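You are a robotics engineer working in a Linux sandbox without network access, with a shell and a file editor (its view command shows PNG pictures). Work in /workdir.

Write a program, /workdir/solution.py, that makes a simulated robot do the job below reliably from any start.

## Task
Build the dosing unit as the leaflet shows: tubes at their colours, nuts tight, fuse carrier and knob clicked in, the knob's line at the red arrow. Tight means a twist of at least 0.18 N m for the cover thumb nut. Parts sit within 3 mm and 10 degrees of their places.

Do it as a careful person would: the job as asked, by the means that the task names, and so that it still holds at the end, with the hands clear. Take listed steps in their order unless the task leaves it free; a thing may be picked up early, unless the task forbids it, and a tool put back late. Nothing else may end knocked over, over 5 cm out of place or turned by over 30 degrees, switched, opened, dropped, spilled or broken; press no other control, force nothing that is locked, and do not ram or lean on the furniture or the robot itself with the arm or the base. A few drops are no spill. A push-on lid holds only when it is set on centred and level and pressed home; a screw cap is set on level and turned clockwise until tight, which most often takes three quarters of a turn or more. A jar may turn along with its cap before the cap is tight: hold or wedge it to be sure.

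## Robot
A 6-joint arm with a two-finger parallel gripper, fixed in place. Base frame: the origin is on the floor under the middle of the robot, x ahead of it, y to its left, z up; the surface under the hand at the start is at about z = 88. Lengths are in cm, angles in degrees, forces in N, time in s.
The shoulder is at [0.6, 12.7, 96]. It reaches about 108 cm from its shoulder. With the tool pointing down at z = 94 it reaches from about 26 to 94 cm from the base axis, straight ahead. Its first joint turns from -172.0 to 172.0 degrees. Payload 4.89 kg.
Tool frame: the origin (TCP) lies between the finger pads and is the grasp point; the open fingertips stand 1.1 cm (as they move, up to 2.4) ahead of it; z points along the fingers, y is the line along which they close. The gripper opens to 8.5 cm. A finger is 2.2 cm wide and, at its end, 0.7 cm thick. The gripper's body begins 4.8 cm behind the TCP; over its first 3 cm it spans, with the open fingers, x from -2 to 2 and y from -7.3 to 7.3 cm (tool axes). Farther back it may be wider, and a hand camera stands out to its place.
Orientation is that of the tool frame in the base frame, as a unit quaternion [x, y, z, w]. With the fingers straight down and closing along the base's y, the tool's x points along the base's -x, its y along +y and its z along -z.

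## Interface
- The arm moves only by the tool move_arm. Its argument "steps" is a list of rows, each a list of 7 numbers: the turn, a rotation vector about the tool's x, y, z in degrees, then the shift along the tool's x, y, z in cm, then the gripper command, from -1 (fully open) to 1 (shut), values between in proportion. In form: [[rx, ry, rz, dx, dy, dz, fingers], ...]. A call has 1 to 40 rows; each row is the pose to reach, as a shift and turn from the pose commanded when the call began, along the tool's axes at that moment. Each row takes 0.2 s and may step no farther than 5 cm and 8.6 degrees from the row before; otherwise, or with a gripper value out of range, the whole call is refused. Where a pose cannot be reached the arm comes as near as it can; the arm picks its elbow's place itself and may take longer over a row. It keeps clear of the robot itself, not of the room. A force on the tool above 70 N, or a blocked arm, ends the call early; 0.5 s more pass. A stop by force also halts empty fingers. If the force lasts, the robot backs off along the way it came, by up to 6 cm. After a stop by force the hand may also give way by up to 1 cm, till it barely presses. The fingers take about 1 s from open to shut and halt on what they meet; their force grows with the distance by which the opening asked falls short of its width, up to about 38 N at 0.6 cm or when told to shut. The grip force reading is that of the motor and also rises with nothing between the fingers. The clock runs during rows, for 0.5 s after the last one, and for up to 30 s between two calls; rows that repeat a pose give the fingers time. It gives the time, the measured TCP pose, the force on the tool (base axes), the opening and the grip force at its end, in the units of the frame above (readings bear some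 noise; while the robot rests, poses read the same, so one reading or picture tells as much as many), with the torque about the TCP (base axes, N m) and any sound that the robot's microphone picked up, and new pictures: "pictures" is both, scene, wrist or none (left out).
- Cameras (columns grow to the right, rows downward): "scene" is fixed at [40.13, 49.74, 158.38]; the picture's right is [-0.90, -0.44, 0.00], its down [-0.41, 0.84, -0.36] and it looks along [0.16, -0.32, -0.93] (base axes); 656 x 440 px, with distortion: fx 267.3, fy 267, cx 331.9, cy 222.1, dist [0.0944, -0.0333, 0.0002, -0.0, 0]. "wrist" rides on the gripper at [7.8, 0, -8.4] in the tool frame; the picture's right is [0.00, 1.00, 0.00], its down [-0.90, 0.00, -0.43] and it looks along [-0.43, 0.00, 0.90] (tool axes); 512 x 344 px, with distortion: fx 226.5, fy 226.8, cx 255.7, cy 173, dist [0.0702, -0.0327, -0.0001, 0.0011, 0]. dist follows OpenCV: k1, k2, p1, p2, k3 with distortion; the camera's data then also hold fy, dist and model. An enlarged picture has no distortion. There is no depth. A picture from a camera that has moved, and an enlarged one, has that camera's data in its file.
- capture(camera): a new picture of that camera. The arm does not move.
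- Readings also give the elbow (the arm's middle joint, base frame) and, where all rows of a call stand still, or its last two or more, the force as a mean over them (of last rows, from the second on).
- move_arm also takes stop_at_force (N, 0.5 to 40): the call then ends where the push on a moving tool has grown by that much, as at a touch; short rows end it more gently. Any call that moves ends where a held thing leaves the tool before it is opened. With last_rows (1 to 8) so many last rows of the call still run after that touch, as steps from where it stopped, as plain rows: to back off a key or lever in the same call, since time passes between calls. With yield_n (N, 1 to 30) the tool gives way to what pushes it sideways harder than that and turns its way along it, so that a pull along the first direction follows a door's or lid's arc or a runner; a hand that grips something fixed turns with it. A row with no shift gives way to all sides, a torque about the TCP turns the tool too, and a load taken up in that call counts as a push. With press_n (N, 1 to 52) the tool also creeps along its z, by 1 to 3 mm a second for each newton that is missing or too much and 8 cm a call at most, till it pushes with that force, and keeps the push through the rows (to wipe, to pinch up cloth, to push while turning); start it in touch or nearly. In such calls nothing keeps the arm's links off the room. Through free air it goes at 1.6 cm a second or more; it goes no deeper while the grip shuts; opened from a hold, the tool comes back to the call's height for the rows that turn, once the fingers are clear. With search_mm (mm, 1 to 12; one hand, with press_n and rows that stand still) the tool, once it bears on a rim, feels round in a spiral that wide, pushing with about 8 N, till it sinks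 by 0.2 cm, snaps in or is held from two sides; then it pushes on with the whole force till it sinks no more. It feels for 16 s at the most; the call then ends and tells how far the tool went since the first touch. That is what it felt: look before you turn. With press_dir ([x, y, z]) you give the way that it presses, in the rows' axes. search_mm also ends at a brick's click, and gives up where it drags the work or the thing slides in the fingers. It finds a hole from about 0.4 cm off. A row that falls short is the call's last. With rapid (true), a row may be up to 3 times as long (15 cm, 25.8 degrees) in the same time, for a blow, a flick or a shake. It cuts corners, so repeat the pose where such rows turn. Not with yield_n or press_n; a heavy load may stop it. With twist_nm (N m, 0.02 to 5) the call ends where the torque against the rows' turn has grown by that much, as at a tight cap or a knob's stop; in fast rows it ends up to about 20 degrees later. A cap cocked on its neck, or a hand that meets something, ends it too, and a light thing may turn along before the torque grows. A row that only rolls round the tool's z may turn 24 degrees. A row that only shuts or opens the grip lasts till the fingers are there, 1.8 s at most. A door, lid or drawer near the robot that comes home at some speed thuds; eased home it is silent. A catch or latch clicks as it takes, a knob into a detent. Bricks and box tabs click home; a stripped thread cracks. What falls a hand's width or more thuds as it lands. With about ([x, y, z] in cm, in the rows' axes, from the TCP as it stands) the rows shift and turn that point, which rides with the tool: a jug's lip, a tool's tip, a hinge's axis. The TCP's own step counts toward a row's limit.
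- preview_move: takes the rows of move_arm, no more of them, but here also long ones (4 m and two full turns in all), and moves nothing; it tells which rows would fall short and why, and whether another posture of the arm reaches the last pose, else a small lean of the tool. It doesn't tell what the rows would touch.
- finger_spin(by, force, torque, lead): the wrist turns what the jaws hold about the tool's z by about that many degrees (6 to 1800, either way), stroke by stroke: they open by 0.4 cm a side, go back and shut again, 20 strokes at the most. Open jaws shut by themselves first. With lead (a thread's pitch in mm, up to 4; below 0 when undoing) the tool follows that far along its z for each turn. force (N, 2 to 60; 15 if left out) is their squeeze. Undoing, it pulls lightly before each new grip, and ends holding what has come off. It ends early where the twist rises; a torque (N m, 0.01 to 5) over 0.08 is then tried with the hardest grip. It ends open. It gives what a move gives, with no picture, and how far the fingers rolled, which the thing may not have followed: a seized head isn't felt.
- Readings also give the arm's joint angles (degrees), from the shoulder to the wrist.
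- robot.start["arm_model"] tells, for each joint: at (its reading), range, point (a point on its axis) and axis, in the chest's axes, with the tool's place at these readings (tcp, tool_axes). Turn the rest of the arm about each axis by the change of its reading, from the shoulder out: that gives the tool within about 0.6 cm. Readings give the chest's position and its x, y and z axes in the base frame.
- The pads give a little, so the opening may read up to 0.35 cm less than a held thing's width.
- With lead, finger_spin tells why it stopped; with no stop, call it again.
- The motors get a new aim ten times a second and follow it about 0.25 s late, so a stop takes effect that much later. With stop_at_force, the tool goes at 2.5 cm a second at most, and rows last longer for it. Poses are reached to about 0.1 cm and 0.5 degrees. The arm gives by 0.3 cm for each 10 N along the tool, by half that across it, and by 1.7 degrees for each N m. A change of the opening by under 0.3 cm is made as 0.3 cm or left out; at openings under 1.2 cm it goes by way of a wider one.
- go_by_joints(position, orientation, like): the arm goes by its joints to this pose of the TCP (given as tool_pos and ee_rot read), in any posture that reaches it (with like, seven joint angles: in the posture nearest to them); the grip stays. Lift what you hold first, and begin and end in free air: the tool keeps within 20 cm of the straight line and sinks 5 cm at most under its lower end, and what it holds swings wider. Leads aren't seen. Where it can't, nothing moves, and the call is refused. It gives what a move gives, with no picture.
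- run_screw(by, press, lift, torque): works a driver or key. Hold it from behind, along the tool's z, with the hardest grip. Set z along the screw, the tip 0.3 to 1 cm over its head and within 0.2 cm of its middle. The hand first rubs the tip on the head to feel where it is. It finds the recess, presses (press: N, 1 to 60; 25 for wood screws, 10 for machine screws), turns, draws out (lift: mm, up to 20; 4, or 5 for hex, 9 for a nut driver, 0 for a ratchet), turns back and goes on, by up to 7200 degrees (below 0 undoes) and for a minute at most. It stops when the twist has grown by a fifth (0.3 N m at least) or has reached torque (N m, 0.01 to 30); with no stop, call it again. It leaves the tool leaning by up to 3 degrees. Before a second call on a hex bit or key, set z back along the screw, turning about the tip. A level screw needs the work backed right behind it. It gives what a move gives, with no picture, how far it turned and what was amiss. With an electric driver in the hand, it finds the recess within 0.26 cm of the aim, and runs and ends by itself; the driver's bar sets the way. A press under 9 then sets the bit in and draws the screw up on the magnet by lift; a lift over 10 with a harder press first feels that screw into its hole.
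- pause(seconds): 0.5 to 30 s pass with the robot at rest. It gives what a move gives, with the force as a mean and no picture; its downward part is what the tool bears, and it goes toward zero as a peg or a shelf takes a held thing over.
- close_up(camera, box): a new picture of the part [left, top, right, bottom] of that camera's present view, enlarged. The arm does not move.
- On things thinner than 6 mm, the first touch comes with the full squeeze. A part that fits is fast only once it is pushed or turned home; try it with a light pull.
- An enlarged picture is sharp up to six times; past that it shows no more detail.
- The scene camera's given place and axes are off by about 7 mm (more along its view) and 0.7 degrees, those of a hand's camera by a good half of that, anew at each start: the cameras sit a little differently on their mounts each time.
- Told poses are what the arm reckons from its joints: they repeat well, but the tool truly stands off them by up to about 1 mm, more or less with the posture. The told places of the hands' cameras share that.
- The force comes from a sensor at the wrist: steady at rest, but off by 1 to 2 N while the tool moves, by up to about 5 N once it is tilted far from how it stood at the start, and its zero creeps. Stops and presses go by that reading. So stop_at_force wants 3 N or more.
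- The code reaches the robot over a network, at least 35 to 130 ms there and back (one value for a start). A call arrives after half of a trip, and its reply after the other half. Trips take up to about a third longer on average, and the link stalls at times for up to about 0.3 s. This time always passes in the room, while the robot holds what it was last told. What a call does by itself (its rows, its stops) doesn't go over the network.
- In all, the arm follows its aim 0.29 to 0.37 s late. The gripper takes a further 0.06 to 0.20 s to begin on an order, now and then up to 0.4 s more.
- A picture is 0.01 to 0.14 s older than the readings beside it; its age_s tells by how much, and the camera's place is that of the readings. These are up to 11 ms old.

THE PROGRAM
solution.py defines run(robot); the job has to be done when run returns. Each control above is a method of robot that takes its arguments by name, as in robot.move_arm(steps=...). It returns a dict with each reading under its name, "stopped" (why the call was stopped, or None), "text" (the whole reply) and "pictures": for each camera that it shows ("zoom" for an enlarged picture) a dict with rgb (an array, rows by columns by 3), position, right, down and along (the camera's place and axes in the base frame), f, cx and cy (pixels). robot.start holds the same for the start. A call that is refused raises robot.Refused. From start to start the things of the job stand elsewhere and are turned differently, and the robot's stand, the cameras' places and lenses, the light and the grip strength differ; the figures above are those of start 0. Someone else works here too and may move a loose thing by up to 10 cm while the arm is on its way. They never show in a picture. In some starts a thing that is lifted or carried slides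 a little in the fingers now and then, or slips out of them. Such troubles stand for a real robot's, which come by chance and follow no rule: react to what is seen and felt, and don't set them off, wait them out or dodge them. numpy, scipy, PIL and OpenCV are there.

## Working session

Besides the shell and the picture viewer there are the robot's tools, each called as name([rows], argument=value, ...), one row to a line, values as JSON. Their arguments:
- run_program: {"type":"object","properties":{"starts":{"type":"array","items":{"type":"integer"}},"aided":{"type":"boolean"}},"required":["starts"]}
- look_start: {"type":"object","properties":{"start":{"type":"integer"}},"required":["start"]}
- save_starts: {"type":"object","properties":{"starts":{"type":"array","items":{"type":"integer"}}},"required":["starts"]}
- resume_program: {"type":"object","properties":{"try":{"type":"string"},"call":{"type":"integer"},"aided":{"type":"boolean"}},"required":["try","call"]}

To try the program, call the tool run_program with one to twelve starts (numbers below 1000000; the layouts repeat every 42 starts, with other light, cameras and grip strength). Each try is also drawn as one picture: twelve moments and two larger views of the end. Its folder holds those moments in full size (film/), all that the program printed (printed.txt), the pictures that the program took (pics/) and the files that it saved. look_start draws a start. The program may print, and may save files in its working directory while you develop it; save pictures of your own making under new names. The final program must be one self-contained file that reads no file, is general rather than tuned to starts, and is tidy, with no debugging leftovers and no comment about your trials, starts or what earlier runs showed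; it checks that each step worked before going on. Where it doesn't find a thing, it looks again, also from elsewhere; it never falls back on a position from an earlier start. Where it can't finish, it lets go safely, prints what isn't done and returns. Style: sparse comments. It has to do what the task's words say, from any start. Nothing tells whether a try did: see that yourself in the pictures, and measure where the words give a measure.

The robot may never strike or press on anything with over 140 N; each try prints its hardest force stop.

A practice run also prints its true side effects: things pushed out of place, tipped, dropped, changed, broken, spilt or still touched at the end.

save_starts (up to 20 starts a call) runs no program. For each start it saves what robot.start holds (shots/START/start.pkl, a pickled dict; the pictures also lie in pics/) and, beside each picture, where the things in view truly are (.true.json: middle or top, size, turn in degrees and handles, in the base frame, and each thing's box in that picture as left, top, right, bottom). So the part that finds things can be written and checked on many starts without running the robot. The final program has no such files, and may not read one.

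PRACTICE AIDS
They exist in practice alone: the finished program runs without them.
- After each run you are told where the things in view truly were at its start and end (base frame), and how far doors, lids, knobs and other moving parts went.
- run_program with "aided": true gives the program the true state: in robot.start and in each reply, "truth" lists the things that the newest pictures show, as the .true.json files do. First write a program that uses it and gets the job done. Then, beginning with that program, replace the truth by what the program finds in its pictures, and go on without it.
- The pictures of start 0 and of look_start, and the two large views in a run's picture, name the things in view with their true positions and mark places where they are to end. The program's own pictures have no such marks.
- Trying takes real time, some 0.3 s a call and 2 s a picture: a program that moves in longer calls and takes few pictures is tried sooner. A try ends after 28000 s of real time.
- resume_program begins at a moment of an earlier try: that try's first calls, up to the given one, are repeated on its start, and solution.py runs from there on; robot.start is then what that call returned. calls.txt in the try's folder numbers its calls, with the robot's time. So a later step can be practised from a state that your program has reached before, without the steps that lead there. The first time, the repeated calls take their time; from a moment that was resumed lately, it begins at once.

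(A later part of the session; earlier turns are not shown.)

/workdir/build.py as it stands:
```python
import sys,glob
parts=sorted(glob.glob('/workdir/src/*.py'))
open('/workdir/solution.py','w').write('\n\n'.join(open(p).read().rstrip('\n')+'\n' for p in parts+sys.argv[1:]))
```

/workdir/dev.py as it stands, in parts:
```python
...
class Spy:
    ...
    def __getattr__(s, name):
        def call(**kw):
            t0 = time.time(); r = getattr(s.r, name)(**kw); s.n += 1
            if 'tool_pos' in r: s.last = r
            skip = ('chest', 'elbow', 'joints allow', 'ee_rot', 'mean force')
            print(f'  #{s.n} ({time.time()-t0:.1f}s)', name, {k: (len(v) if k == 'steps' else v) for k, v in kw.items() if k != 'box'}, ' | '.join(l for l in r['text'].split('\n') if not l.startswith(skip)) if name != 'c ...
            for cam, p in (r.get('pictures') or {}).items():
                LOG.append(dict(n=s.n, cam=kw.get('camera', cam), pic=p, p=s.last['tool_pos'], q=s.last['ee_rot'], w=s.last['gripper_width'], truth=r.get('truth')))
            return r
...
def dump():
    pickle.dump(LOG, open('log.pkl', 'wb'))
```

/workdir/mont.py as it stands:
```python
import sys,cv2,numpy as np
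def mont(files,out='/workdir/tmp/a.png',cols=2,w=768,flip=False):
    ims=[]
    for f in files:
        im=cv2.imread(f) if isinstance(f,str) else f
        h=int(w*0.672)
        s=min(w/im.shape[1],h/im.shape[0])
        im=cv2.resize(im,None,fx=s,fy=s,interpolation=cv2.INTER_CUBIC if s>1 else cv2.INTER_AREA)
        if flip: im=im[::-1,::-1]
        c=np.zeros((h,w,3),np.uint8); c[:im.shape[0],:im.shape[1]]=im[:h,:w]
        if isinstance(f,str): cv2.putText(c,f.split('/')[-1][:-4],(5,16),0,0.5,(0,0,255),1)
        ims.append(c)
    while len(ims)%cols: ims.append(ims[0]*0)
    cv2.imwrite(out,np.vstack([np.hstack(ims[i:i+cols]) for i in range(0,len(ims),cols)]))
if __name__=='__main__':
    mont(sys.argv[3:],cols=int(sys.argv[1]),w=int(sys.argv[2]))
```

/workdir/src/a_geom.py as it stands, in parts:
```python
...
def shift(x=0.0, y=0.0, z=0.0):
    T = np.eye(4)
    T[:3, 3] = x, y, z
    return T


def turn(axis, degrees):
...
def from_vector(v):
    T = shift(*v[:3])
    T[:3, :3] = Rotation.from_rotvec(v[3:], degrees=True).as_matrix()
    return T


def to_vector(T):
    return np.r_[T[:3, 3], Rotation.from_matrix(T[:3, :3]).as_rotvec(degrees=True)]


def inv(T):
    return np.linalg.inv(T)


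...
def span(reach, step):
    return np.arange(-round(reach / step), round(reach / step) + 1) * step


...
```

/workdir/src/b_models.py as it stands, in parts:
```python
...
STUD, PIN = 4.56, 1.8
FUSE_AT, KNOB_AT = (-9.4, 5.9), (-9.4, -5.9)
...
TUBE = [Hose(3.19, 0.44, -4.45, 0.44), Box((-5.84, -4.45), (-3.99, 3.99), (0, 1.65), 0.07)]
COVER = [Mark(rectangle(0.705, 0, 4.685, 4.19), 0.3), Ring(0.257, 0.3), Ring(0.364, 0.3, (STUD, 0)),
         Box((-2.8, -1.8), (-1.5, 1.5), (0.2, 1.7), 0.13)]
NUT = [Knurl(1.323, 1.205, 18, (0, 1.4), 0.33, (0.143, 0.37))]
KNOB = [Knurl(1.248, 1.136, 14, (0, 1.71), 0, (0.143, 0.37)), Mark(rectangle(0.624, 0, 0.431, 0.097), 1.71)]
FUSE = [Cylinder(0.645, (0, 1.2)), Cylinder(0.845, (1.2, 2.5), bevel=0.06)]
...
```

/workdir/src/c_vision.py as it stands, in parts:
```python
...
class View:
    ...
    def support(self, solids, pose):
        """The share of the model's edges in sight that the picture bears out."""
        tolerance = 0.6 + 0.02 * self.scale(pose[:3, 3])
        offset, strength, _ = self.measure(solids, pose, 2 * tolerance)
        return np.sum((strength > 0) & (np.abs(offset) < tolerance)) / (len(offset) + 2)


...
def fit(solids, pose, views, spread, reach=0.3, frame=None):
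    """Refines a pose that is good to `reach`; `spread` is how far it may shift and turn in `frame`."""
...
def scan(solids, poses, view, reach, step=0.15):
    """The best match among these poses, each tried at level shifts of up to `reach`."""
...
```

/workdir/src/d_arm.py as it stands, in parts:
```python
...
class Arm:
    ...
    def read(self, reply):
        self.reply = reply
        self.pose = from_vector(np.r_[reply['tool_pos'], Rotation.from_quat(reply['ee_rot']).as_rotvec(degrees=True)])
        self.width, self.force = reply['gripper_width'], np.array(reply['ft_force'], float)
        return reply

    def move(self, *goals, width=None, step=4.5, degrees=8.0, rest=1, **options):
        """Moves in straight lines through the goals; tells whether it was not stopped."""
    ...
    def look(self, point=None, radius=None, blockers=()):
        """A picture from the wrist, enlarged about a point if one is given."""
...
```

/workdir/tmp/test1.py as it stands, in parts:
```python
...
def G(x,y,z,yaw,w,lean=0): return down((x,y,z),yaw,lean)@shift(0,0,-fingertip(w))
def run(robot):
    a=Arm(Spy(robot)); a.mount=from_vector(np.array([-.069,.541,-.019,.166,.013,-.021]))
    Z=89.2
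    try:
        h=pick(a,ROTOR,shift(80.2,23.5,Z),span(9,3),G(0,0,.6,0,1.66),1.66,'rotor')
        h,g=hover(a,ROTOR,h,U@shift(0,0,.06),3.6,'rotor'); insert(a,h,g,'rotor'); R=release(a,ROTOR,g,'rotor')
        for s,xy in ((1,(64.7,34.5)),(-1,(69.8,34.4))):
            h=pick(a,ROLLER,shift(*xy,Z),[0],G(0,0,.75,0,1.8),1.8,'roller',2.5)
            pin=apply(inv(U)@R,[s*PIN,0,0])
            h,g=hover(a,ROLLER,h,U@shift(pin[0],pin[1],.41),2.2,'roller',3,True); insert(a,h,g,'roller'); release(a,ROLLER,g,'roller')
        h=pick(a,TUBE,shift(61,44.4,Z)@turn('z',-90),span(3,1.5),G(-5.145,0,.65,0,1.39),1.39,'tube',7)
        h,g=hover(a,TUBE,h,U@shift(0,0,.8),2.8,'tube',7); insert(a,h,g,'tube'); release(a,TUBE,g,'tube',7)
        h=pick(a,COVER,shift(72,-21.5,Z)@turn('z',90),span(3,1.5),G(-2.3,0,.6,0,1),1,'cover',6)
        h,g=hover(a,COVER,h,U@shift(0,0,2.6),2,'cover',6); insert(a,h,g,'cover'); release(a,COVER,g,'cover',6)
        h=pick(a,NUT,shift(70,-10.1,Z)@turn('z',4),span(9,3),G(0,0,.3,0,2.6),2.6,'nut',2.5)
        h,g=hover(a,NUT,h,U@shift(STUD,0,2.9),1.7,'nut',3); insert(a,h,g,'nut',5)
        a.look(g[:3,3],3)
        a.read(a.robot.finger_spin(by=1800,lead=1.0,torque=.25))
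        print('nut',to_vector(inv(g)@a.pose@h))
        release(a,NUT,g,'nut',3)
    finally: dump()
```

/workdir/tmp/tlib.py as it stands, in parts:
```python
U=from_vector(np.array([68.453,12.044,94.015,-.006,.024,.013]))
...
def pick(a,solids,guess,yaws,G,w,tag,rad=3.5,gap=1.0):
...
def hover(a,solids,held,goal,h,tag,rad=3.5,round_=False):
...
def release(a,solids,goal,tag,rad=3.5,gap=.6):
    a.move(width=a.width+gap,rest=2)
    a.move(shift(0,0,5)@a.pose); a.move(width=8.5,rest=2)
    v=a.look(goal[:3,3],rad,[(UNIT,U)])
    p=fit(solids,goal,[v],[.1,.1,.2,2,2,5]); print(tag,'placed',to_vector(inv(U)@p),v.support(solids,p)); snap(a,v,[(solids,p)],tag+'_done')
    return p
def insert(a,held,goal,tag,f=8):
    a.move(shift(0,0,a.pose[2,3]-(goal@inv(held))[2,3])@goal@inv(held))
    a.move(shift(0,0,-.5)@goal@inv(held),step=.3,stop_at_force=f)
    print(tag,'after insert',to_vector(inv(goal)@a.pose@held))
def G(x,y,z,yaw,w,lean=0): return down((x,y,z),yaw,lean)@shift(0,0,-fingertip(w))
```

View /workdir/tmp/a.png

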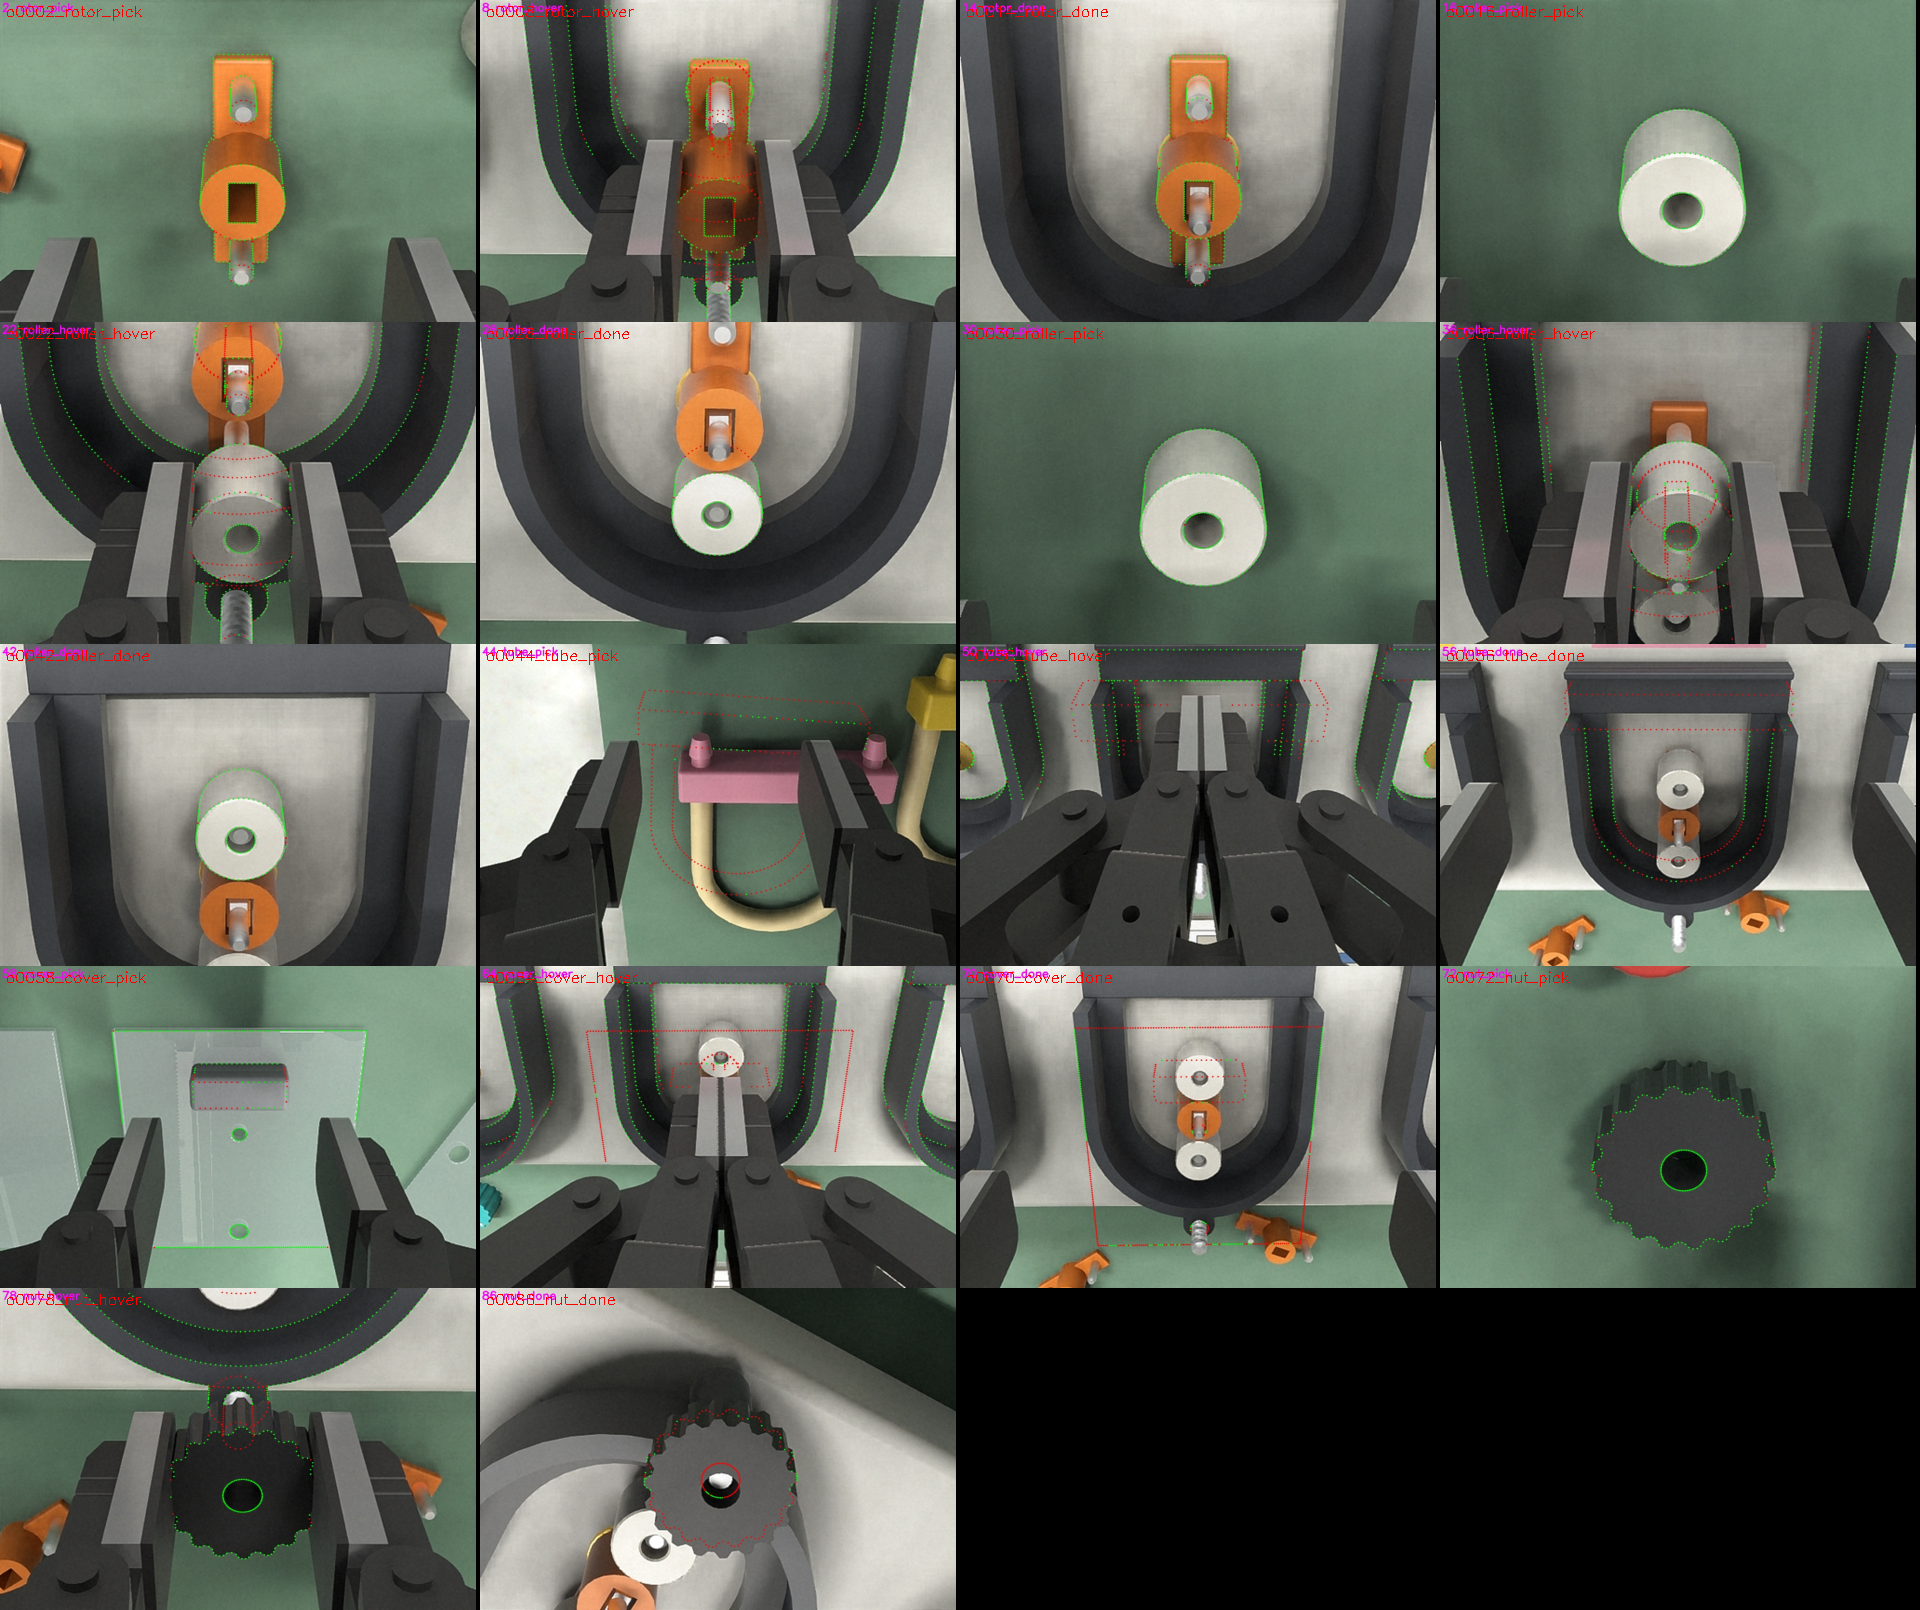

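```bash
cd /workdir && python - <<'EOF'
s=open('dev.py').read()
s=s.replace("r = getattr(s.r, name)(**kw); s.n += 1","t0 = time.time(); r = getattr(s.r, name)(**kw); s.n += 1")
s=s.replace("print(f'  #{s.n}', name,","print(f'  #{s.n} ({time.time()-t0:.1f}s)', name,")
open('dev.py','w').write(s)
t=open('tmp/test1.py').read()
t=t[:t.index('def run(robot)')]
open('tmp/tlib.py','w').write(t)
EOF
cat > tmp/test2.py <<'EOF'
def roll(a,deg,step,g,lead=0,**kw):
    n=int(np.ceil(abs(deg)/step))
    rows=[[0,0,0,0,0,0,g]]+[[0,0,deg*k/n,0,0,lead*deg*k/n/360,g] for k in range(1,n+1)]
    a.asked=(1-g)*4.25
    return a.read(a.robot.move_arm(steps=rows,**kw))
def press(a,h,g,tag):
    for f in (10,20,30,40):
        a.move(shift(0,0,-1.6)@a.pose,step=.15,stop_at_force=f)
        print(tag,'press',f,to_vector(inv(g)@a.pose@h))
        if 'click' in a.reply['text']: break
def run(robot):
    a=Arm(Spy(robot)); a.mount=from_vector(np.array([-.069,.541,-.019,.166,.013,-.021]))
    Z=89.2
    try:
        h=pick(a,TUBE,shift(63.5,41.3,Z)@turn('z',-90),span(3,1.5),G(-5.145,0,.65,90,1.39),1.39,'tube',7)
        h,g=hover(a,TUBE,h,U@shift(0,0,.8),2.8,'tube',7); insert(a,h,g,'tube'); press(a,h,g,'tube'); release(a,TUBE,g,'tube',7)
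        h=pick(a,COVER,shift(72,-21.5,Z)@turn('z',90),span(3,1.5),G(-2.3,0,.6,-90,1),1,'cover',6)
        h,g=hover(a,COVER,h,U@shift(0,0,2.6),2,'cover',6); insert(a,h,g,'cover'); release(a,COVER,g,'cover',6)
        h=pick(a,KNOB,shift(81,-3.8,Z)@turn('z',30),span(12,3),G(0,0,.4,0,2.4),2.4,'knob',2.5)
        h,g=hover(a,KNOB,h,U@shift(*KNOB_AT,.2),1.8,'knob',3); insert(a,h,g,'knob',5); press(a,h,g,'knob'); release(a,KNOB,a.pose@h,'knob',3)
        h=pick(a,FUSE,shift(66,-10.7,Z),[0],G(0,0,1.4,0,1.7),1.7,'fuse',3)
        h,g=hover(a,FUSE,h,U@shift(*FUSE_AT,0),1.8,'fuse',3,True); insert(a,h,g,'fuse',5); press(a,h,g,'fuse'); release(a,FUSE,a.pose@h,'fuse',3)
        h=pick(a,NUT,shift(70,-10.1,Z)@turn('z',4),span(9,3),G(0,0,.3,0,2.6),2.6,'nut',2.5)
        h,g=hover(a,NUT,h,U@shift(STUD,0,2.9),1.7,'nut',3); insert(a,h,g,'nut',5)
        for k in range(9):
            r=roll(a,168-a.reply['joint angles'][6],23,1,lead=.1,twist_nm=.08)
            v=a.look(g[:3,3],2.5); p=a.pose@h
            p=scan(NUT,[p@turn('z',y)@shift(0,0,z) for y in span(10,2.5) for z in span(.3,.1)],v,0)[0][1]; p=fit(NUT,p,[v],[.02,.02,.2,.3,.3,5])
            print('nut',to_vector(inv(g)@a.pose@h),to_vector(inv(g)@p),v.support(NUT,p))
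            if r['stopped']: break
            roll(a,-168-a.reply['joint angles'][6],23,1-3.4/4.25)
        if a.reply['joint angles'][6]>60: roll(a,-100,23,1-3.4/4.25)
        for k in range(25):
            r=roll(a,4,2,1)
            if abs(r['wrist_torque'][2])>.3: break
        release(a,NUT,a.pose@h,'nut',3)
    finally: dump()
EOF
python - <<'EOF'
s=open('/workdir/src/d_arm.py').read()
print('get(' in s)
EOF
python build.py dev.py tmp/tlib.py tmp/test2.py && python -c "import solution"; sed -n 40,44p runs/009_start0/calls.txt
```

```text
True
40 64.1 s move_arm
41 66.1 s move_arm
42 66.2 s close_up
43 70.2 s move_arm
44 70.3 s close_up
```

resume_program(try="009_start0", call=41, aided=true)

```text
start 0: the program ran to its end; ended at 291 s after 112 calls; force stops 0; side effects: none; picture: runs/010_start0/film.png
truly, at the start (base frame, cm): pump rotor middle [80.2, 23.5, 90.2], turned 90.0 degrees; pump roller middle [53.3, 34.5, 88.8], turned -96.0 degrees; pump roller middle [77.3, 28.8, 90.0], turned 124.0 degrees; detergent tube cartridge middle [83.0, 46.1, 90.0], turned 180.0 degrees; pump cover middle [60.4, -18.9, 90.0], turned -117.0 degrees; pump rotor middle [79.4, 16.5, 90.2], turned 157.0 degrees; pump roller middle [64.7, 34.5, 90.0], turned 167.0 degrees; pump roller middle [82.2, 31.4, 90.0], turned -52.0 degrees; softener tube cartridge middle [61.0, 46.1, 90.0], turned 180.0 degrees; pump cover middle [72.0, -20.8, 90.0], turned 0.0 degrees; pump rotor middle [82.7, 4.4, 90.2], turned 36.0 degrees; pump roller middle [69.8, 34.4, 90.0], turned -6.0 degrees; pump roller middle [84.5, 34.8, 90.0], turned -90.0 degrees; bleach tube cartridge middle [72.0, 46.1, 90.0], turned 180.0 degrees; pump cover middle [82.3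, -20.8, 90.0], turned 0.0 degrees; cover thumb nut middle [70.0, -10.1, 89.9], turned 24.0 degrees
truly, at the end (base frame, cm): pump rotor middle [68.5, 12.0, 95.1], turned 89.0 degrees; pump roller middle [53.3, 34.5, 88.8], turned -96.0 degrees; pump roller middle [77.3, 28.8, 90.0], turned 124.0 degrees; detergent tube cartridge middle [83.0, 46.1, 90.0], turned 180.0 degrees; pump cover middle [60.4, -18.9, 90.0], turned -117.0 degrees; pump rotor middle [79.4, 16.5, 90.2], turned 157.0 degrees; pump roller middle [70.3, 12.0, 95.3], turned 165.0 degrees; pump roller middle [82.2, 31.4, 90.0], turned -52.0 degrees; softener tube cartridge middle [67.0, 12.1, 95.6], turned -90.0 degrees; pump cover middle [69.2, 12.0, 97.4], turned -90.0 degrees; pump rotor middle [82.7, 4.4, 90.2], turned 36.0 degrees; pump roller middle [66.7, 12.1, 95.3], turned -6.0 degrees; pump roller middle [84.5, 34.8, 90.0], turned -90.0 degrees; bleach tube cartridge middle [72.0, 46.1, 90.0], turned 180.0 degrees; pump cover middle [82.3, -20.8, 90.0], turned 0.0 degrees; cover thumb nut middle [73.1, 12.0, 97.6], turned 1.0 degrees
 -0.14, 0.17] | gripper_width: 2.52 | grasp_force: 38.0 | joint angles: [-1.2, 26.1, 0.0, 79.3, 106.1, 89.8, 50.5]
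  #103 (8.0s) move_arm {'steps': 3} time_s: 279.4 | tool_pos: [73.06, 12.03, 99.63] | ft_force: [-3.7, -1.9, -0.4] | wrist_torque: [0.1, -0.17, 0.18] | gripper_width: 2.52 | grasp_force: 38.0 | joint angles: [-1.2, 26.3, 0.0, 79.0, 105.8, 90.0, 54.4]
  #104 (7.3s) move_arm {'steps': 3} time_s: 280.8 | tool_pos: [73.07, 12.01, 99.64] | ft_force: [-3.0, -3.4, 0.2] | wrist_torque: [-0.14, -0.08, 0.16] | gripper_width: 2.48 | grasp_force: 38.4 | joint angles: [-1.2, 26.2, 0.0, 79.2, 106.0, 90.1, 58.3]
  #105 (8.3s) move_arm {'steps': 3} time_s: 282.1 | tool_pos: [73.07, 12.0, 99.65] | ft_force: [-4.3, -1.9, -0.3] | wrist_torque: [-0.07, -0.03, 0.1] | gripper_width: 2.48 | grasp_force: 37.8 | joint angles: [-1.2, 26.2, 0.0, 79.1, 105.9, 89.9, 62.5]
  #106 (9.0s) move_arm {'steps': 3} time_s: 283.4 | tool_pos: [73.05, 12.03, 99.65] | ft_force: [-4.7, -1.2, 0.0] | wrist_torque: [-0.11, -0.03, 0.2] | gripper_width: 2.44 | grasp_force: 37.7 | joint angles: [-1.1, 26.2, 0.0, 79.2, 106.0, 90.1, 66.5]
  #107 (9.3s) move_arm {'steps': 3} time_s: 284.8 | tool_pos: [73.06, 12.02, 99.65] | ft_force: [-4.4, -1.8, 0.1] | wrist_torque: [-0.08, -0.09, 0.25] | gripper_width: 2.44 | grasp_force: 37.7 | joint angles: [-1.1, 26.2, 0.0, 79.2, 105.9, 90.1, 70.1]
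  #108 (9.6s) move_arm {'steps': 3} time_s: 286.1 | tool_pos: [73.06, 12.02, 99.65] | ft_force: [-4.1, -3.6, 0.0] | wrist_torque: [-0.11, -0.23, 0.31] | gripper_width: 2.44 | grasp_force: 38.1 | joint angles: [-1.2, 26.2, 0.0, 79.2, 105.9, 90.0, 74.3]
  #109 (7.5s) move_arm {'steps': 2} time_s: 288.1 | tool_pos: [73.05, 12.02, 99.65] | ft_force: [-1.6, 0.2, -0.1] | wrist_torque: [-0.02, -0.25, -0.01] | gripper_width: 3.04 | grasp_force: 0.2 | joint angles: [-1.2, 26.2, 0.0, 79.2, 105.9, 90.0, 74.5]
  #110 (1.1s) move_arm {'steps': 3} time_s: 289.4 | tool_pos: [73.07, 12.05, 104.68] | ft_force: [-1.6, -0.1, -1.6] | wrist_torque: [0.03, -0.24, 0.01] | gripper_width: 3.04 | grasp_force: 0.1 | joint angles: [-1.2, 24.8, 0.0, 73.7, 99.1, 90.0, 74.5]
  #111 (1.6s) move_arm {'steps': 2} time_s: 291.4 | tool_pos: [73.07, 12.06, 104.66] | ft_force: [-1.4, 0.3, -1.1] | wrist_torque: [-0.02, -0.2, 0.0] | gripper_width: 8.52 | grasp_force: 0.0 | joint angles: [-1.2, 24.8, 0.0, 73.7, 99.1, 90.0, 74.7]
  #112 (0.5s) close_up {'camera': 'wrist'} 
nut placed [  4.607   0.017   2.903   0.233  -0.132 -72.104] 0.7874396135265701
```

```bash
cd /workdir; cat > pr.sh <<'EOF'
#!/bin/bash
sed -e 's/| joint angles: \[[^]]*, \([-0-9.]*\)\]/j6 \1/' -e "s/'//g" -e 's/move_arm //' -e 's/| tool_pos: //' -e 's/| ft_force: /F/' -e 's/| wrist_torque: /M/' -e 's/| gripper_width: /w/' -e 's/| grasp_force: /g/' -e 's/time_s: /t/' -e 's/; the commanded pose now.*got//' -e 's/the force on the tool changed by as much as was asked/force/' $1/printed.txt
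EOF
chmod +x pr.sh; ./pr.sh runs/010_start0 | grep -v close_up | cut -c1-230; python mont.py 4 480 runs/010_start0/o*.jpg
```

```text
  #1 (0.6s) capture {camera: wrist} taken
  #2 (3.9s) {steps: 12} t69.3 [63.53, 46.42, 96.22] F[-0.8, -0.4, -0.3] M[0.07, -0.11, 0.02] w4.39 g0.0 j6 28.8
tube found [ 63.464  41.465  89.247   0.067  -0.025 -90.292] 0.9558823529411765
  #4 (1.0s) {steps: 2} t70.7 [63.44, 46.6, 94.87] F[-0.7, -0.4, -1.1] M[0.08, -0.11, 0.02] w2.41 g0.0 j6 28.4
  #5 (1.4s) {steps: 2, stop_at_force: 8} t72.7 [63.52, 46.63, 92.26] F[-0.2, -0.1, 0.4] M[0.04, -0.03, 0.0] w2.41 g0.0 j6 28.9
  #6 (5.3s) {steps: 2} t74.4 [63.52, 46.63, 92.27] F[-0.4, -0.2, 0.8] M[0.05, -0.04, -0.01] w1.4 g37.6 j6 28.9
  #7 (3.5s) {steps: 4} t76.0 [63.46, 46.61, 104.06] F[-1.2, -0.1, -1.4] M[0.04, -0.18, 0.02] w1.4 g38.3 j6 28.9
  #8 (5.9s) {steps: 15} t79.7 [63.26, 12.05, 100.56] F[-1.5, 0.3, -1.1] M[-0.04, -0.2, 0.03] w1.4 g37.7 j6 -90.9
tube in hand moved [-0.028  0.022  0.034 -0.352  0.104 -0.051] 0.808695652173913
unit moved [-0.002  0.022  0.009 -0.003 -0.001  0.011] 0.7205882352941176
  #10 (2.5s) {steps: 2} t81.6 [63.26, 12.06, 100.55] F[-1.5, 0.1, -0.9] M[0.0, -0.2, 0.03] w1.4 g37.9 j6 -91.3
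  #11 (8.3s) {steps: 12, stop_at_force: 8} t84.7 [63.31, 12.11, 97.86] F[-0.6, -0.4, 0.9] M[0.08, -0.12, 0.01] w1.4 g37.6 j6 -91.3 | stopped in row 12: force
tube after insert [ 0.013  0.062  0.076 -0.185 -0.229  0.139]
  #12 (9.6s) {steps: 12, stop_at_force: 10} t86.3 [63.33, 12.11, 97.86] F[-0.3, -0.8, 1.3] M[0.12, -0.08, 0.01] w1.4 g37.7 j6 -91.3 | stopped in row 5: force
tube press 10 [ 0.037  0.058  0.084 -0.266 -0.31   0.138]
  #13 (12.4s) {steps: 12, stop_at_force: 20} t88.6 [63.34, 12.1, 97.85] F[-0.3, -0.8, 1.6] M[0.1, -0.09, 0.01] w1.4 g36.8 j6 -91.3 | stopped in row 8: force
tube press 20 [ 0.047  0.048  0.074 -0.266 -0.31   0.138]
  #14 (15.1s) {steps: 12, stop_at_force: 30} t91.4 [63.35, 12.1, 97.85] F[-1.4, -0.7, 1.7] M[-0.02, -0.15, 0.0] w1.4 g38.1 j6 -91.3 | stopped in row 11: force
tube press 30 [ 0.057  0.048  0.074 -0.266 -0.31   0.138]
  #15 (16.0s) {steps: 12, stop_at_force: 40} t94.5 [63.34, 12.13, 97.83] F[-5.2, 1.1, 34.7] M[0.02, 0.01, -0.04] w1.4 g38.1 j6 -91.2
tube press 40 [ 0.072  0.078  0.098 -0.266 -0.797  0.139]
  #16 (6.6s) {steps: 2} t96.7 [63.34, 12.14, 97.83] F[-1.2, -0.3, -0.2] M[0.03, -0.18, 0.01] w2.0 g0.1 j6 -91.2
  #17 (1.4s) {steps: 3} t98.0 [63.34, 12.13, 101.21] F[-1.3, -0.5, -1.4] M[0.06, -0.21, -0.01] w2.0 g0.1 j6 -91.1
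  #18 (1.6s) {steps: 2} t100.2 [63.34, 12.13, 101.2] F[-1.8, -0.3, -1.4] M[0.04, -0.28, -0.01] w8.52 g0.0 j6 -91.1
tube placed [ 0.04   0.083  0.851 -0.498  0.337  0.11 ] 0.896414342629482
  #20 (2.9s) {steps: 16} t104.3 [71.98, -23.78, 96.08] F[-0.8, 0.0, -0.8] M[0.02, -0.13, 0.03] w3.96 g0.0 j6 -30.9
cover found [ 71.988 -21.448  89.231   0.073   0.013  89.932] 0.9663865546218487
  #22 (0.9s) {steps: 2} t105.7 [71.99, -23.77, 94.75] F[-1.9, 0.2, -0.2] M[0.0, -0.28, 0.02] w1.96 g0.1 j6 -30.8
  #23 (1.4s) {steps: 2, stop_at_force: 8} t107.7 [71.98, -23.77, 92.25] F[-1.3, -0.2, -0.5] M[0.06, -0.18, 0.01] w1.96 g0.1 j6 -30.8
  #24 (4.4s) {steps: 2} t109.2 [71.97, -23.77, 92.25] F[-1.3, -0.5, -0.5] M[0.13, -0.17, 0.03] w1.2 g37.8 j6 -30.8
  #25 (2.9s) {steps: 4} t110.8 [71.95, -23.71, 104.03] F[-1.3, -0.1, -1.3] M[0.02, -0.21, -0.01] w1.2 g38.2 j6 -30.8
  #26 (5.3s) {steps: 15} t114.5 [66.29, 12.09, 101.51] F[-0.9, -0.2, -0.4] M[0.06, -0.14, 0.0] w1.2 g37.4 j6 88.8
cover in hand moved [-0.021  0.079  0.058 -0.32   0.209  0.005] 0.8084507042253521
unit moved [ 0.005  0.012  0.019 -0.002  0.003  0.008] 0.49760765550239233
  #28 (2.4s) {steps: 2} t116.3 [66.17, 11.96, 101.52] F[-1.0, -0.5, -0.9] M[0.08, -0.15, 0.03] w1.2 g37.4 j6 88.3
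  #29 (8.8s) {steps: 10, stop_at_force: 8} t119.0 [66.13, 12.04, 99.65] F[-1.7, 0.8, 0.5] M[-0.11, -0.24, 0.0] w1.2 g37.6 j6 88.0 | stopped in row 10: force
cover after insert [-0.006  0.066  0.071 -0.231 -0.278  0.399]
  #30 (2.6s) {steps: 2} t120.3 [66.13, 12.03, 99.65] F[-1.8, 0.7, 0.3] M[-0.1, -0.26, 0.0] w1.79 g0.1 j6 88.0
  #31 (1.1s) {steps: 3} t121.6 [66.12, 12.04, 104.62] F[-0.7, 0.4, -1.2] M[-0.03, -0.12, -0.01] w1.79 g0.0 j6 88.0
  #32 (1.6s) {steps: 2} t123.8 [66.13, 12.04, 104.61] F[-0.9, 0.5, -1.2] M[-0.04, -0.13, -0.02] w8.52 g0.0 j6 88.0
cover placed [-0.04   0.036  2.693 -0.201  0.328  0.435] 0.7852760736196319
  #34 (4.4s) {steps: 19} t129.2 [81.02, -3.79, 96.04] F[-1.4, -0.2, -0.5] M[0.04, -0.21, 0.01] w5.43 g0.0 j6 -43.2
knob found [81.008 -3.785 89.226  0.038  0.003 28.788] 0.7909090909090909
  #36 (1.1s) {steps: 2} t130.6 [81.05, -3.81, 94.52] F[-0.9, -0.1, 0.1] M[0.05, -0.13, 0.01] w3.45 g0.1 j6 -41.7
  #37 (1.6s) {steps: 2, stop_at_force: 8} t132.5 [80.97, -3.82, 91.98] F[-1.6, -0.1, 0.0] M[0.03, -0.23, 0.03] w3.45 g0.0 j6 -42.2
  #38 (5.2s) {steps: 2} t134.0 [80.97, -3.82, 91.98] F[-1.6, 0.1, 0.0] M[0.02, -0.23, 0.02] w2.37 g37.9 j6 -42.2
  #39 (3.1s) {steps: 4} t135.6 [81.0, -3.8, 104.05] F[-0.8, 0.1, -1.2] M[0.0, -0.12, 0.0] w2.37 g37.9 j6 -42.2
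  #40 (4.1s) {steps: 10} t138.3 [59.09, 6.23, 98.83] F[-1.6, 0.7, 0.1] M[-0.08, -0.25, 0.02] w2.37 g37.7 j6 -8.1
knob in hand moved [-0.029 -0.001 -0.008 -0.001 -0.052 -0.078] 0.8356164383561644
unit moved [ 0.041  0.009  0.004 -0.001 -0.     0.015] 0.9150943396226415
  #42 (2.4s) {steps: 2} t140.2 [59.09, 6.23, 98.83] F[-1.2, 0.7, 0.4] M[-0.09, -0.19, 0.0] w2.37 g37.6 j6 -7.6
  #43 (7.1s) {steps: 9, stop_at_force: 5} t142.4 [59.09, 6.1, 97.12] F[-1.1, -0.2, 1.0] M[0.05, -0.19, 0.03] w2.37 g37.5 j6 -8.2 | stopped in row 8: force
knob after insert [-0.001 -0.033  0.134  0.186  0.259  0.063]
  #44 (8.3s) {steps: 12, stop_at_force: 10} t144.0 [59.1, 6.1, 97.12] F[-1.2, -0.1, 1.2] M[0.06, -0.2, 0.02] w2.37 g37.8 j6 -8.2 | stopped in row 5: force
knob press 10 [ 0.02  -0.038  0.134  0.072  0.029  0.063]
  #45 (11.1s) {steps: 12, stop_at_force: 20} t146.2 [59.06, 6.15, 96.98] F[-1.0, 0.9, -1.7] M[0.08, -0.14, 0.01] w2.37 g37.8 j6 -8.2 | heard: snap | stopped in row 8: force
knob press 20 [ 0.003  0.017 -0.005  0.187 -0.429  0.063]
  #46 (14.7s) {steps: 12, stop_at_force: 30} t149.4 [59.09, 6.15, 96.46] F[-3.5, 2.3, 21.9] M[0.2, -0.2, -0.02] w2.37 g37.5 j6 -8.2
knob press 30 [ 0.044  0.012 -0.525  0.073 -0.658 -0.051]
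  #47 (17.6s) {steps: 12, stop_at_force: 40} t152.5 [59.1, 6.15, 96.41] F[-8.8, 3.4, 56.4] M[0.22, 0.27, -0.03] w2.37 g37.3 j6 -8.2
knob press 40 [ 0.043  0.012 -0.575  0.073 -0.429  0.063]
  #48 (8.5s) {steps: 2} t154.7 [59.14, 6.15, 96.43] F[-2.4, 0.1, -0.5] M[0.04, -0.34, 0.01] w2.96 g0.1 j6 -8.2
  #49 (1.4s) {steps: 3} t156.0 [59.07, 6.1, 98.86] F[-0.6, 0.3, -0.5] M[-0.04, -0.11, 0.01] w2.96 g0.2 j6 -8.3
  #50 (1.5s) {steps: 2} t158.0 [59.07, 6.09, 98.85] F[-0.2, 0.3, -0.3] M[-0.04, -0.05, 0.01] w8.52 g0.1 j6 -8.3
knob placed [-9.364 -5.915 -0.234 -0.223  0.137  4.207] 0.36363636363636365
  #52 (2.1s) {steps: 10} t160.9 [65.96, -10.71, 97.09] F[-1.3, 0.1, -0.8] M[0.01, -0.21, 0.02] w4.72 g0.0 j6 -23.1
fuse found [ 66.022 -10.746  89.208  -0.004  -0.026  -0.   ] 0.8828125
  #54 (1.0s) {steps: 2} t162.2 [66.04, -10.79, 95.53] F[-0.9, -0.1, 0.2] M[0.05, -0.13, 0.0] w2.72 g0.1 j6 -22.5
  #55 (1.4s) {steps: 2, stop_at_force: 8} t164.1 [66.01, -10.71, 93.05] F[-0.9, 0.0, -1.1] M[0.0, -0.13, 0.01] w2.72 g0.0 j6 -22.6
  #56 (5.9s) {steps: 2} t165.9 [66.02, -10.71, 93.07] F[-0.7, 0.2, 0.0] M[0.0, -0.17, -0.02] w1.68 g38.0 j6 -22.7
  #57 (3.2s) {steps: 4} t167.4 [65.98, -10.69, 103.95] F[-1.3, -0.3, -1.9] M[0.09, -0.18, -0.02] w1.68 g37.7 j6 -23.0
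  #58 (6.8s) {steps: 10} t170.2 [59.19, 18.01, 99.69] F[-1.2, -0.1, -0.2] M[0.04, -0.19, 0.01] w1.68 g38.1 j6 5.0
fuse in hand moved [-0.027  0.071  0.001  0.093  0.173  0.001] 0.65625
unit moved [ 0.026  0.025 -0.006 -0.002  0.001  0.013] 0.890282131661442
  #60 (9.3s) {steps: 2} t172.1 [59.11, 17.98, 99.71] F[-1.3, 0.4, -0.7] M[-0.02, -0.19, 0.01] w1.68 g37.6 j6 5.0
  #61 (9.7s) {steps: 9, stop_at_force: 5} t173.9 [59.09, 17.95, 98.58] F[-0.5, 0.3, -3.2] M[-0.01, -0.19, 0.03] w1.68 g37.8 j6 4.9 | stopped in row 6: force
fuse after insert [-0.005  0.019  0.706  0.097  0.007 -0.14 ]
  #62 (12.1s) {steps: 12, stop_at_force: 10} t175.9 [59.1, 17.93, 98.36] F[-0.9, 0.0, -0.8] M[0.04, -0.24, 0.01] w1.68 g38.0 j6 4.9 | stopped in row 7: force
fuse press 10 [ 0.005 -0.001  0.486  0.097  0.007 -0.14 ]
  #63 (18.8s) {steps: 12, stop_at_force: 20} t178.8 [59.12, 17.94, 97.87] F[-1.0, 0.6, 0.6] M[-0.07, -0.26, 0.03] w1.68 g37.9 j6 4.9 | heard: snap | stopped in row 12: force
fuse press 20 [ 0.025  0.009 -0.004  0.097  0.007 -0.14 ]
  #64 (21.5s) {steps: 12, stop_at_force: 30} t182.0 [59.15, 17.93, 97.65] F[-4.8, -1.1, 1.4] M[-0.06, -0.2, 0.02] w1.68 g37.4 j6 5.0 | stopped in row 12: force
fuse press 30 [ 0.063 -0.017 -0.224 -0.132 -0.107 -0.141]
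  #65 (24.9s) {steps: 12, stop_at_force: 40} t185.1 [59.14, 17.94, 97.64] F[-11.6, -1.5, 36.9] M[-0.12, 0.02, 0.0] w1.68 g37.4 j6 5.2
fuse press 40 [ 0.076 -0.014 -0.234 -0.248 -0.45  -0.142]
  #66 (10.6s) {steps: 2} t187.3 [59.15, 17.94, 97.65] F[-1.6, 0.2, 0.7] M[-0.01, -0.25, 0.03] w2.24 g0.1 j6 5.2
  #67 (1.1s) {steps: 3} t188.6 [59.18, 17.94, 101.02] F[-1.6, 0.0, -1.5] M[0.01, -0.24, -0.02] w2.24 g0.0 j6 5.2
  #68 (1.4s) {steps: 2} t190.6 [59.19, 17.95, 101.02] F[-0.7, 0.2, -1.0] M[-0.01, -0.11, -0.01] w8.52 g0.0 j6 5.0
fuse placed [-9.359  5.916  0.016  0.011 -0.506  0.094] 0.8888888888888888
  #70 (2.5s) {steps: 11} t193.7 [70.06, -10.16, 95.86] F[-1.1, 0.0, -0.2] M[0.01, -0.16, 0.0] w5.64 g0.0 j6 -24.8
nut found [ 70.019 -10.014  89.232   0.     -0.02   11.656] 0.9256198347107438
  #72 (1.0s) {steps: 2} t195.0 [69.96, -9.97, 94.42] F[-1.3, 0.4, -0.8] M[-0.04, -0.19, 0.0] w3.64 g0.0 j6 -32.5
  #73 (3.0s) {steps: 2, stop_at_force: 8} t197.0 [70.05, -10.0, 91.88] F[-0.7, 0.6, 0.1] M[-0.08, -0.14, 0.03] w3.64 g0.1 j6 -32.5
  #74 (7.4s) {steps: 2} t198.5 [70.04, -10.0, 91.89] F[-0.5, 0.5, 0.3] M[-0.05, -0.09, 0.03] w2.44 g37.7 j6 -32.5
  #75 (4.6s) {steps: 4} t200.1 [70.07, -10.03, 104.04] F[-1.5, 0.1, -0.8] M[0.0, -0.23, -0.02] w2.44 g38.0 j6 -32.5
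  #76 (3.7s) {steps: 8} t202.4 [73.0, 12.05, 101.26] F[-0.6, 0.3, -1.0] M[-0.02, -0.11, -0.01] w2.44 g37.9 j6 -1.2
nut in hand moved [-0.069  0.031 -0.041 -0.113  0.378  0.476] 0.9265536723163842
unit moved [ 0.019  0.037  0.008 -0.    -0.001  0.001] 0.6709401709401709
  #78 (3.3s) {steps: 2} t204.3 [73.08, 12.06, 101.19] F[-1.5, -0.2, -0.6] M[0.05, -0.21, 0.01] w2.44 g37.6 j6 -0.7
  #79 (9.0s) {steps: 8, stop_at_force: 5} t206.2 [73.11, 12.05, 100.2] F[-0.8, -0.7, -0.2] M[0.11, -0.18, -0.01] w2.44 g37.7 j6 -0.9 | stopped in row 6: force
nut after insert [ 0.007  0.013  0.579  0.374 -0.138 -0.044]
  #80 (24.2s) {steps: 9, twist_nm: 0.08} t209.5 [72.96, 12.05, 100.15] F[-4.9, 0.4, -0.4] M[-0.04, 0.05, 0.03] w2.44 g37.9 j6 168.4
nut [   0.054   -0.035    0.531    1.566    0.214 -169.14 ] [   0.054   -0.054    0.631    1.024    0.258 -168.584] 0.9433962264150944
  #82 (9.7s) {steps: 16} t214.7 [73.12, 12.03, 100.13] F[-1.1, -0.1, -0.8] M[0.04, -0.15, 0.01] w3.45 g0.0 j6 -168.6
  #83 (34.7s) {steps: 16, twist_nm: 0.08} t221.2 [73.09, 12.08, 100.05] F[-2.7, 2.3, 0.7] M[-0.04, -0.19, 0.04] w2.48 g38.3 j6 168.4
nut [   0.191   -0.015    0.431    1.733   -0.125 -169.024] [   0.155   -0.026    0.674    2.134   -0.104 -162.959] 0.9107981220657277
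  #85 (8.3s) {steps: 16} t225.9 [73.1, 12.09, 100.07] F[-0.9, -0.1, -0.8] M[0.02, -0.13, 0.0] w3.35 g0.0 j6 -168.2
  #86 (37.0s) {steps: 16, twist_nm: 0.08} t231.8 [73.11, 12.07, 99.99] F[-3.1, 2.7, -0.2] M[-0.15, -0.25, 0.03] w2.52 g38.2 j6 168.3
nut [   0.205   -0.02     0.371    1.564    0.045 -169.026] [   0.166   -0.023    0.585    2.318    0.243 -178.595] 0.8909090909090909
  #88 (7.4s) {steps: 16} t236.3 [73.11, 12.09, 99.99] F[-1.3, -0.2, -0.9] M[0.05, -0.21, 0.03] w3.41 g0.0 j6 -168.4
  #89 (27.0s) {steps: 16, twist_nm: 0.08} t241.2 [73.07, 12.05, 99.89] F[-1.1, 0.2, -0.5] M[0.02, -0.14, 0.05] w2.52 g37.7 j6 168.1
nut [   0.165   -0.039    0.271    1.563    0.046 -168.912] [   0.132   -0.041    0.469    2.       0.169 -175.093] 0.91324200913242
  #91 (6.5s) {steps: 16} t245.9 [73.1, 12.02, 99.89] F[-1.6, -0.2, -0.7] M[0.03, -0.23, 0.01] w3.41 g0.1 j6 -167.9
  #92 (29.8s) {steps: 16, twist_nm: 0.08} t251.4 [73.13, 12.07, 99.79] F[-3.4, 2.6, -1.0] M[-0.2, -0.28, 0.04] w2.48 g38.0 j6 168.2
nut [   0.22    -0.02     0.171    1.395    0.046 -169.027] [   0.183   -0.015    0.429    2.154    0.049 -172.895] 0.8486238532110092
  #94 (8.1s) {steps: 16} t255.9 [73.14, 12.06, 99.79] F[-2.0, -0.6, -1.8] M[0.09, -0.3, 0.01] w3.45 g0.0 j6 -168.2
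  #95 (37.6s) {steps: 16, twist_nm: 0.08} t262.0 [73.11, 12.07, 99.72] F[-1.9, 0.1, -0.5] M[-0.14, -0.31, 0.04] w2.44 g37.6 j6 168.1
nut [   0.205   -0.019    0.101    1.562    0.047 -168.798] [   0.174   -0.018    0.282    2.048    0.014 -168.13 ] 0.8909952606635071
  #97 (7.4s) {steps: 16} t266.7 [73.12, 12.07, 99.74] F[-1.0, 0.0, -0.8] M[0.01, -0.16, 0.02] w3.45 g0.0 j6 -168.3
  #98 (35.3s) {steps: 16, twist_nm: 0.08} t272.6 [73.08, 12.07, 99.63] F[-0.7, -0.2, -1.1] M[0.08, -0.14, -0.07] w2.44 g38.4 j6 143.2 | stopped in row 16: the torque grew by the amount asked; the commanded pose is now the measured
nut [   0.173    0.033    0.011    1.52     0.197 -143.943] [   0.142    0.034    0.18     1.807    0.089 -135.063] 0.9174757281553398
  #100 (7.0s) {steps: 6} t275.1 [73.08, 12.09, 99.66] F[-0.7, 0.5, -1.2] M[-0.07, -0.14, 0.0] w3.45 g0.0 j6 42.6
  #101 (8.4s) {steps: 3} t276.8 [73.04, 12.04, 99.64] F[-5.0, -2.1, 0.0] M[0.1, -0.25, 0.14] w2.52 g37.9 j6 46.5
  #102 (7.9s) {steps: 3} t278.1 [73.05, 12.04, 99.63] F[-4.0, -2.1, -0.8] M[0.05, -0.14, 0.17] w2.52 g38.0 j6 50.5
  #103 (8.0s) {steps: 3} t279.4 [73.06, 12.03, 99.63] F[-3.7, -1.9, -0.4] M[0.1, -0.17, 0.18] w2.52 g38.0 j6 54.4
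  #104 (7.3s) {steps: 3} t280.8 [73.07, 12.01, 99.64] F[-3.0, -3.4, 0.2] M[-0.14, -0.08, 0.16] w2.48 g38.4 j6 58.3
  #105 (8.3s) {steps: 3} t282.1 [73.07, 12.0, 99.65] F[-4.3, -1.9, -0.3] M[-0.07, -0.03, 0.1] w2.48 g37.8 j6 62.5
  #106 (9.0s) {steps: 3} t283.4 [73.05, 12.03, 99.65] F[-4.7, -1.2, 0.0] M[-0.11, -0.03, 0.2] w2.44 g37.7 j6 66.5
  #107 (9.3s) {steps: 3} t284.8 [73.06, 12.02, 99.65] F[-4.4, -1.8, 0.1] M[-0.08, -0.09, 0.25] w2.44 g37.7 j6 70.1
  #108 (9.6s) {steps: 3} t286.1 [73.06, 12.02, 99.65] F[-4.1, -3.6, 0.0] M[-0.11, -0.23, 0.31] w2.44 g38.1 j6 74.3
  #109 (7.5s) {steps: 2} t288.1 [73.05, 12.02, 99.65] F[-1.6, 0.2, -0.1] M[-0.02, -0.25, -0.01] w3.04 g0.2 j6 74.5
  #110 (1.1s) {steps: 3} t289.4 [73.07, 12.05, 104.68] F[-1.6, -0.1, -1.6] M[0.03, -0.24, 0.01] w3.04 g0.1 j6 74.5
  #111 (1.6s) {steps: 2} t291.4 [73.07, 12.06, 104.66] F[-1.4, 0.3, -1.1] M[-0.02, -0.2, 0.0] w8.52 g0.0 j6 74.7
nut placed [  4.607   0.017   2.903   0.233  -0.132 -72.104] 0.7874396135265701
```

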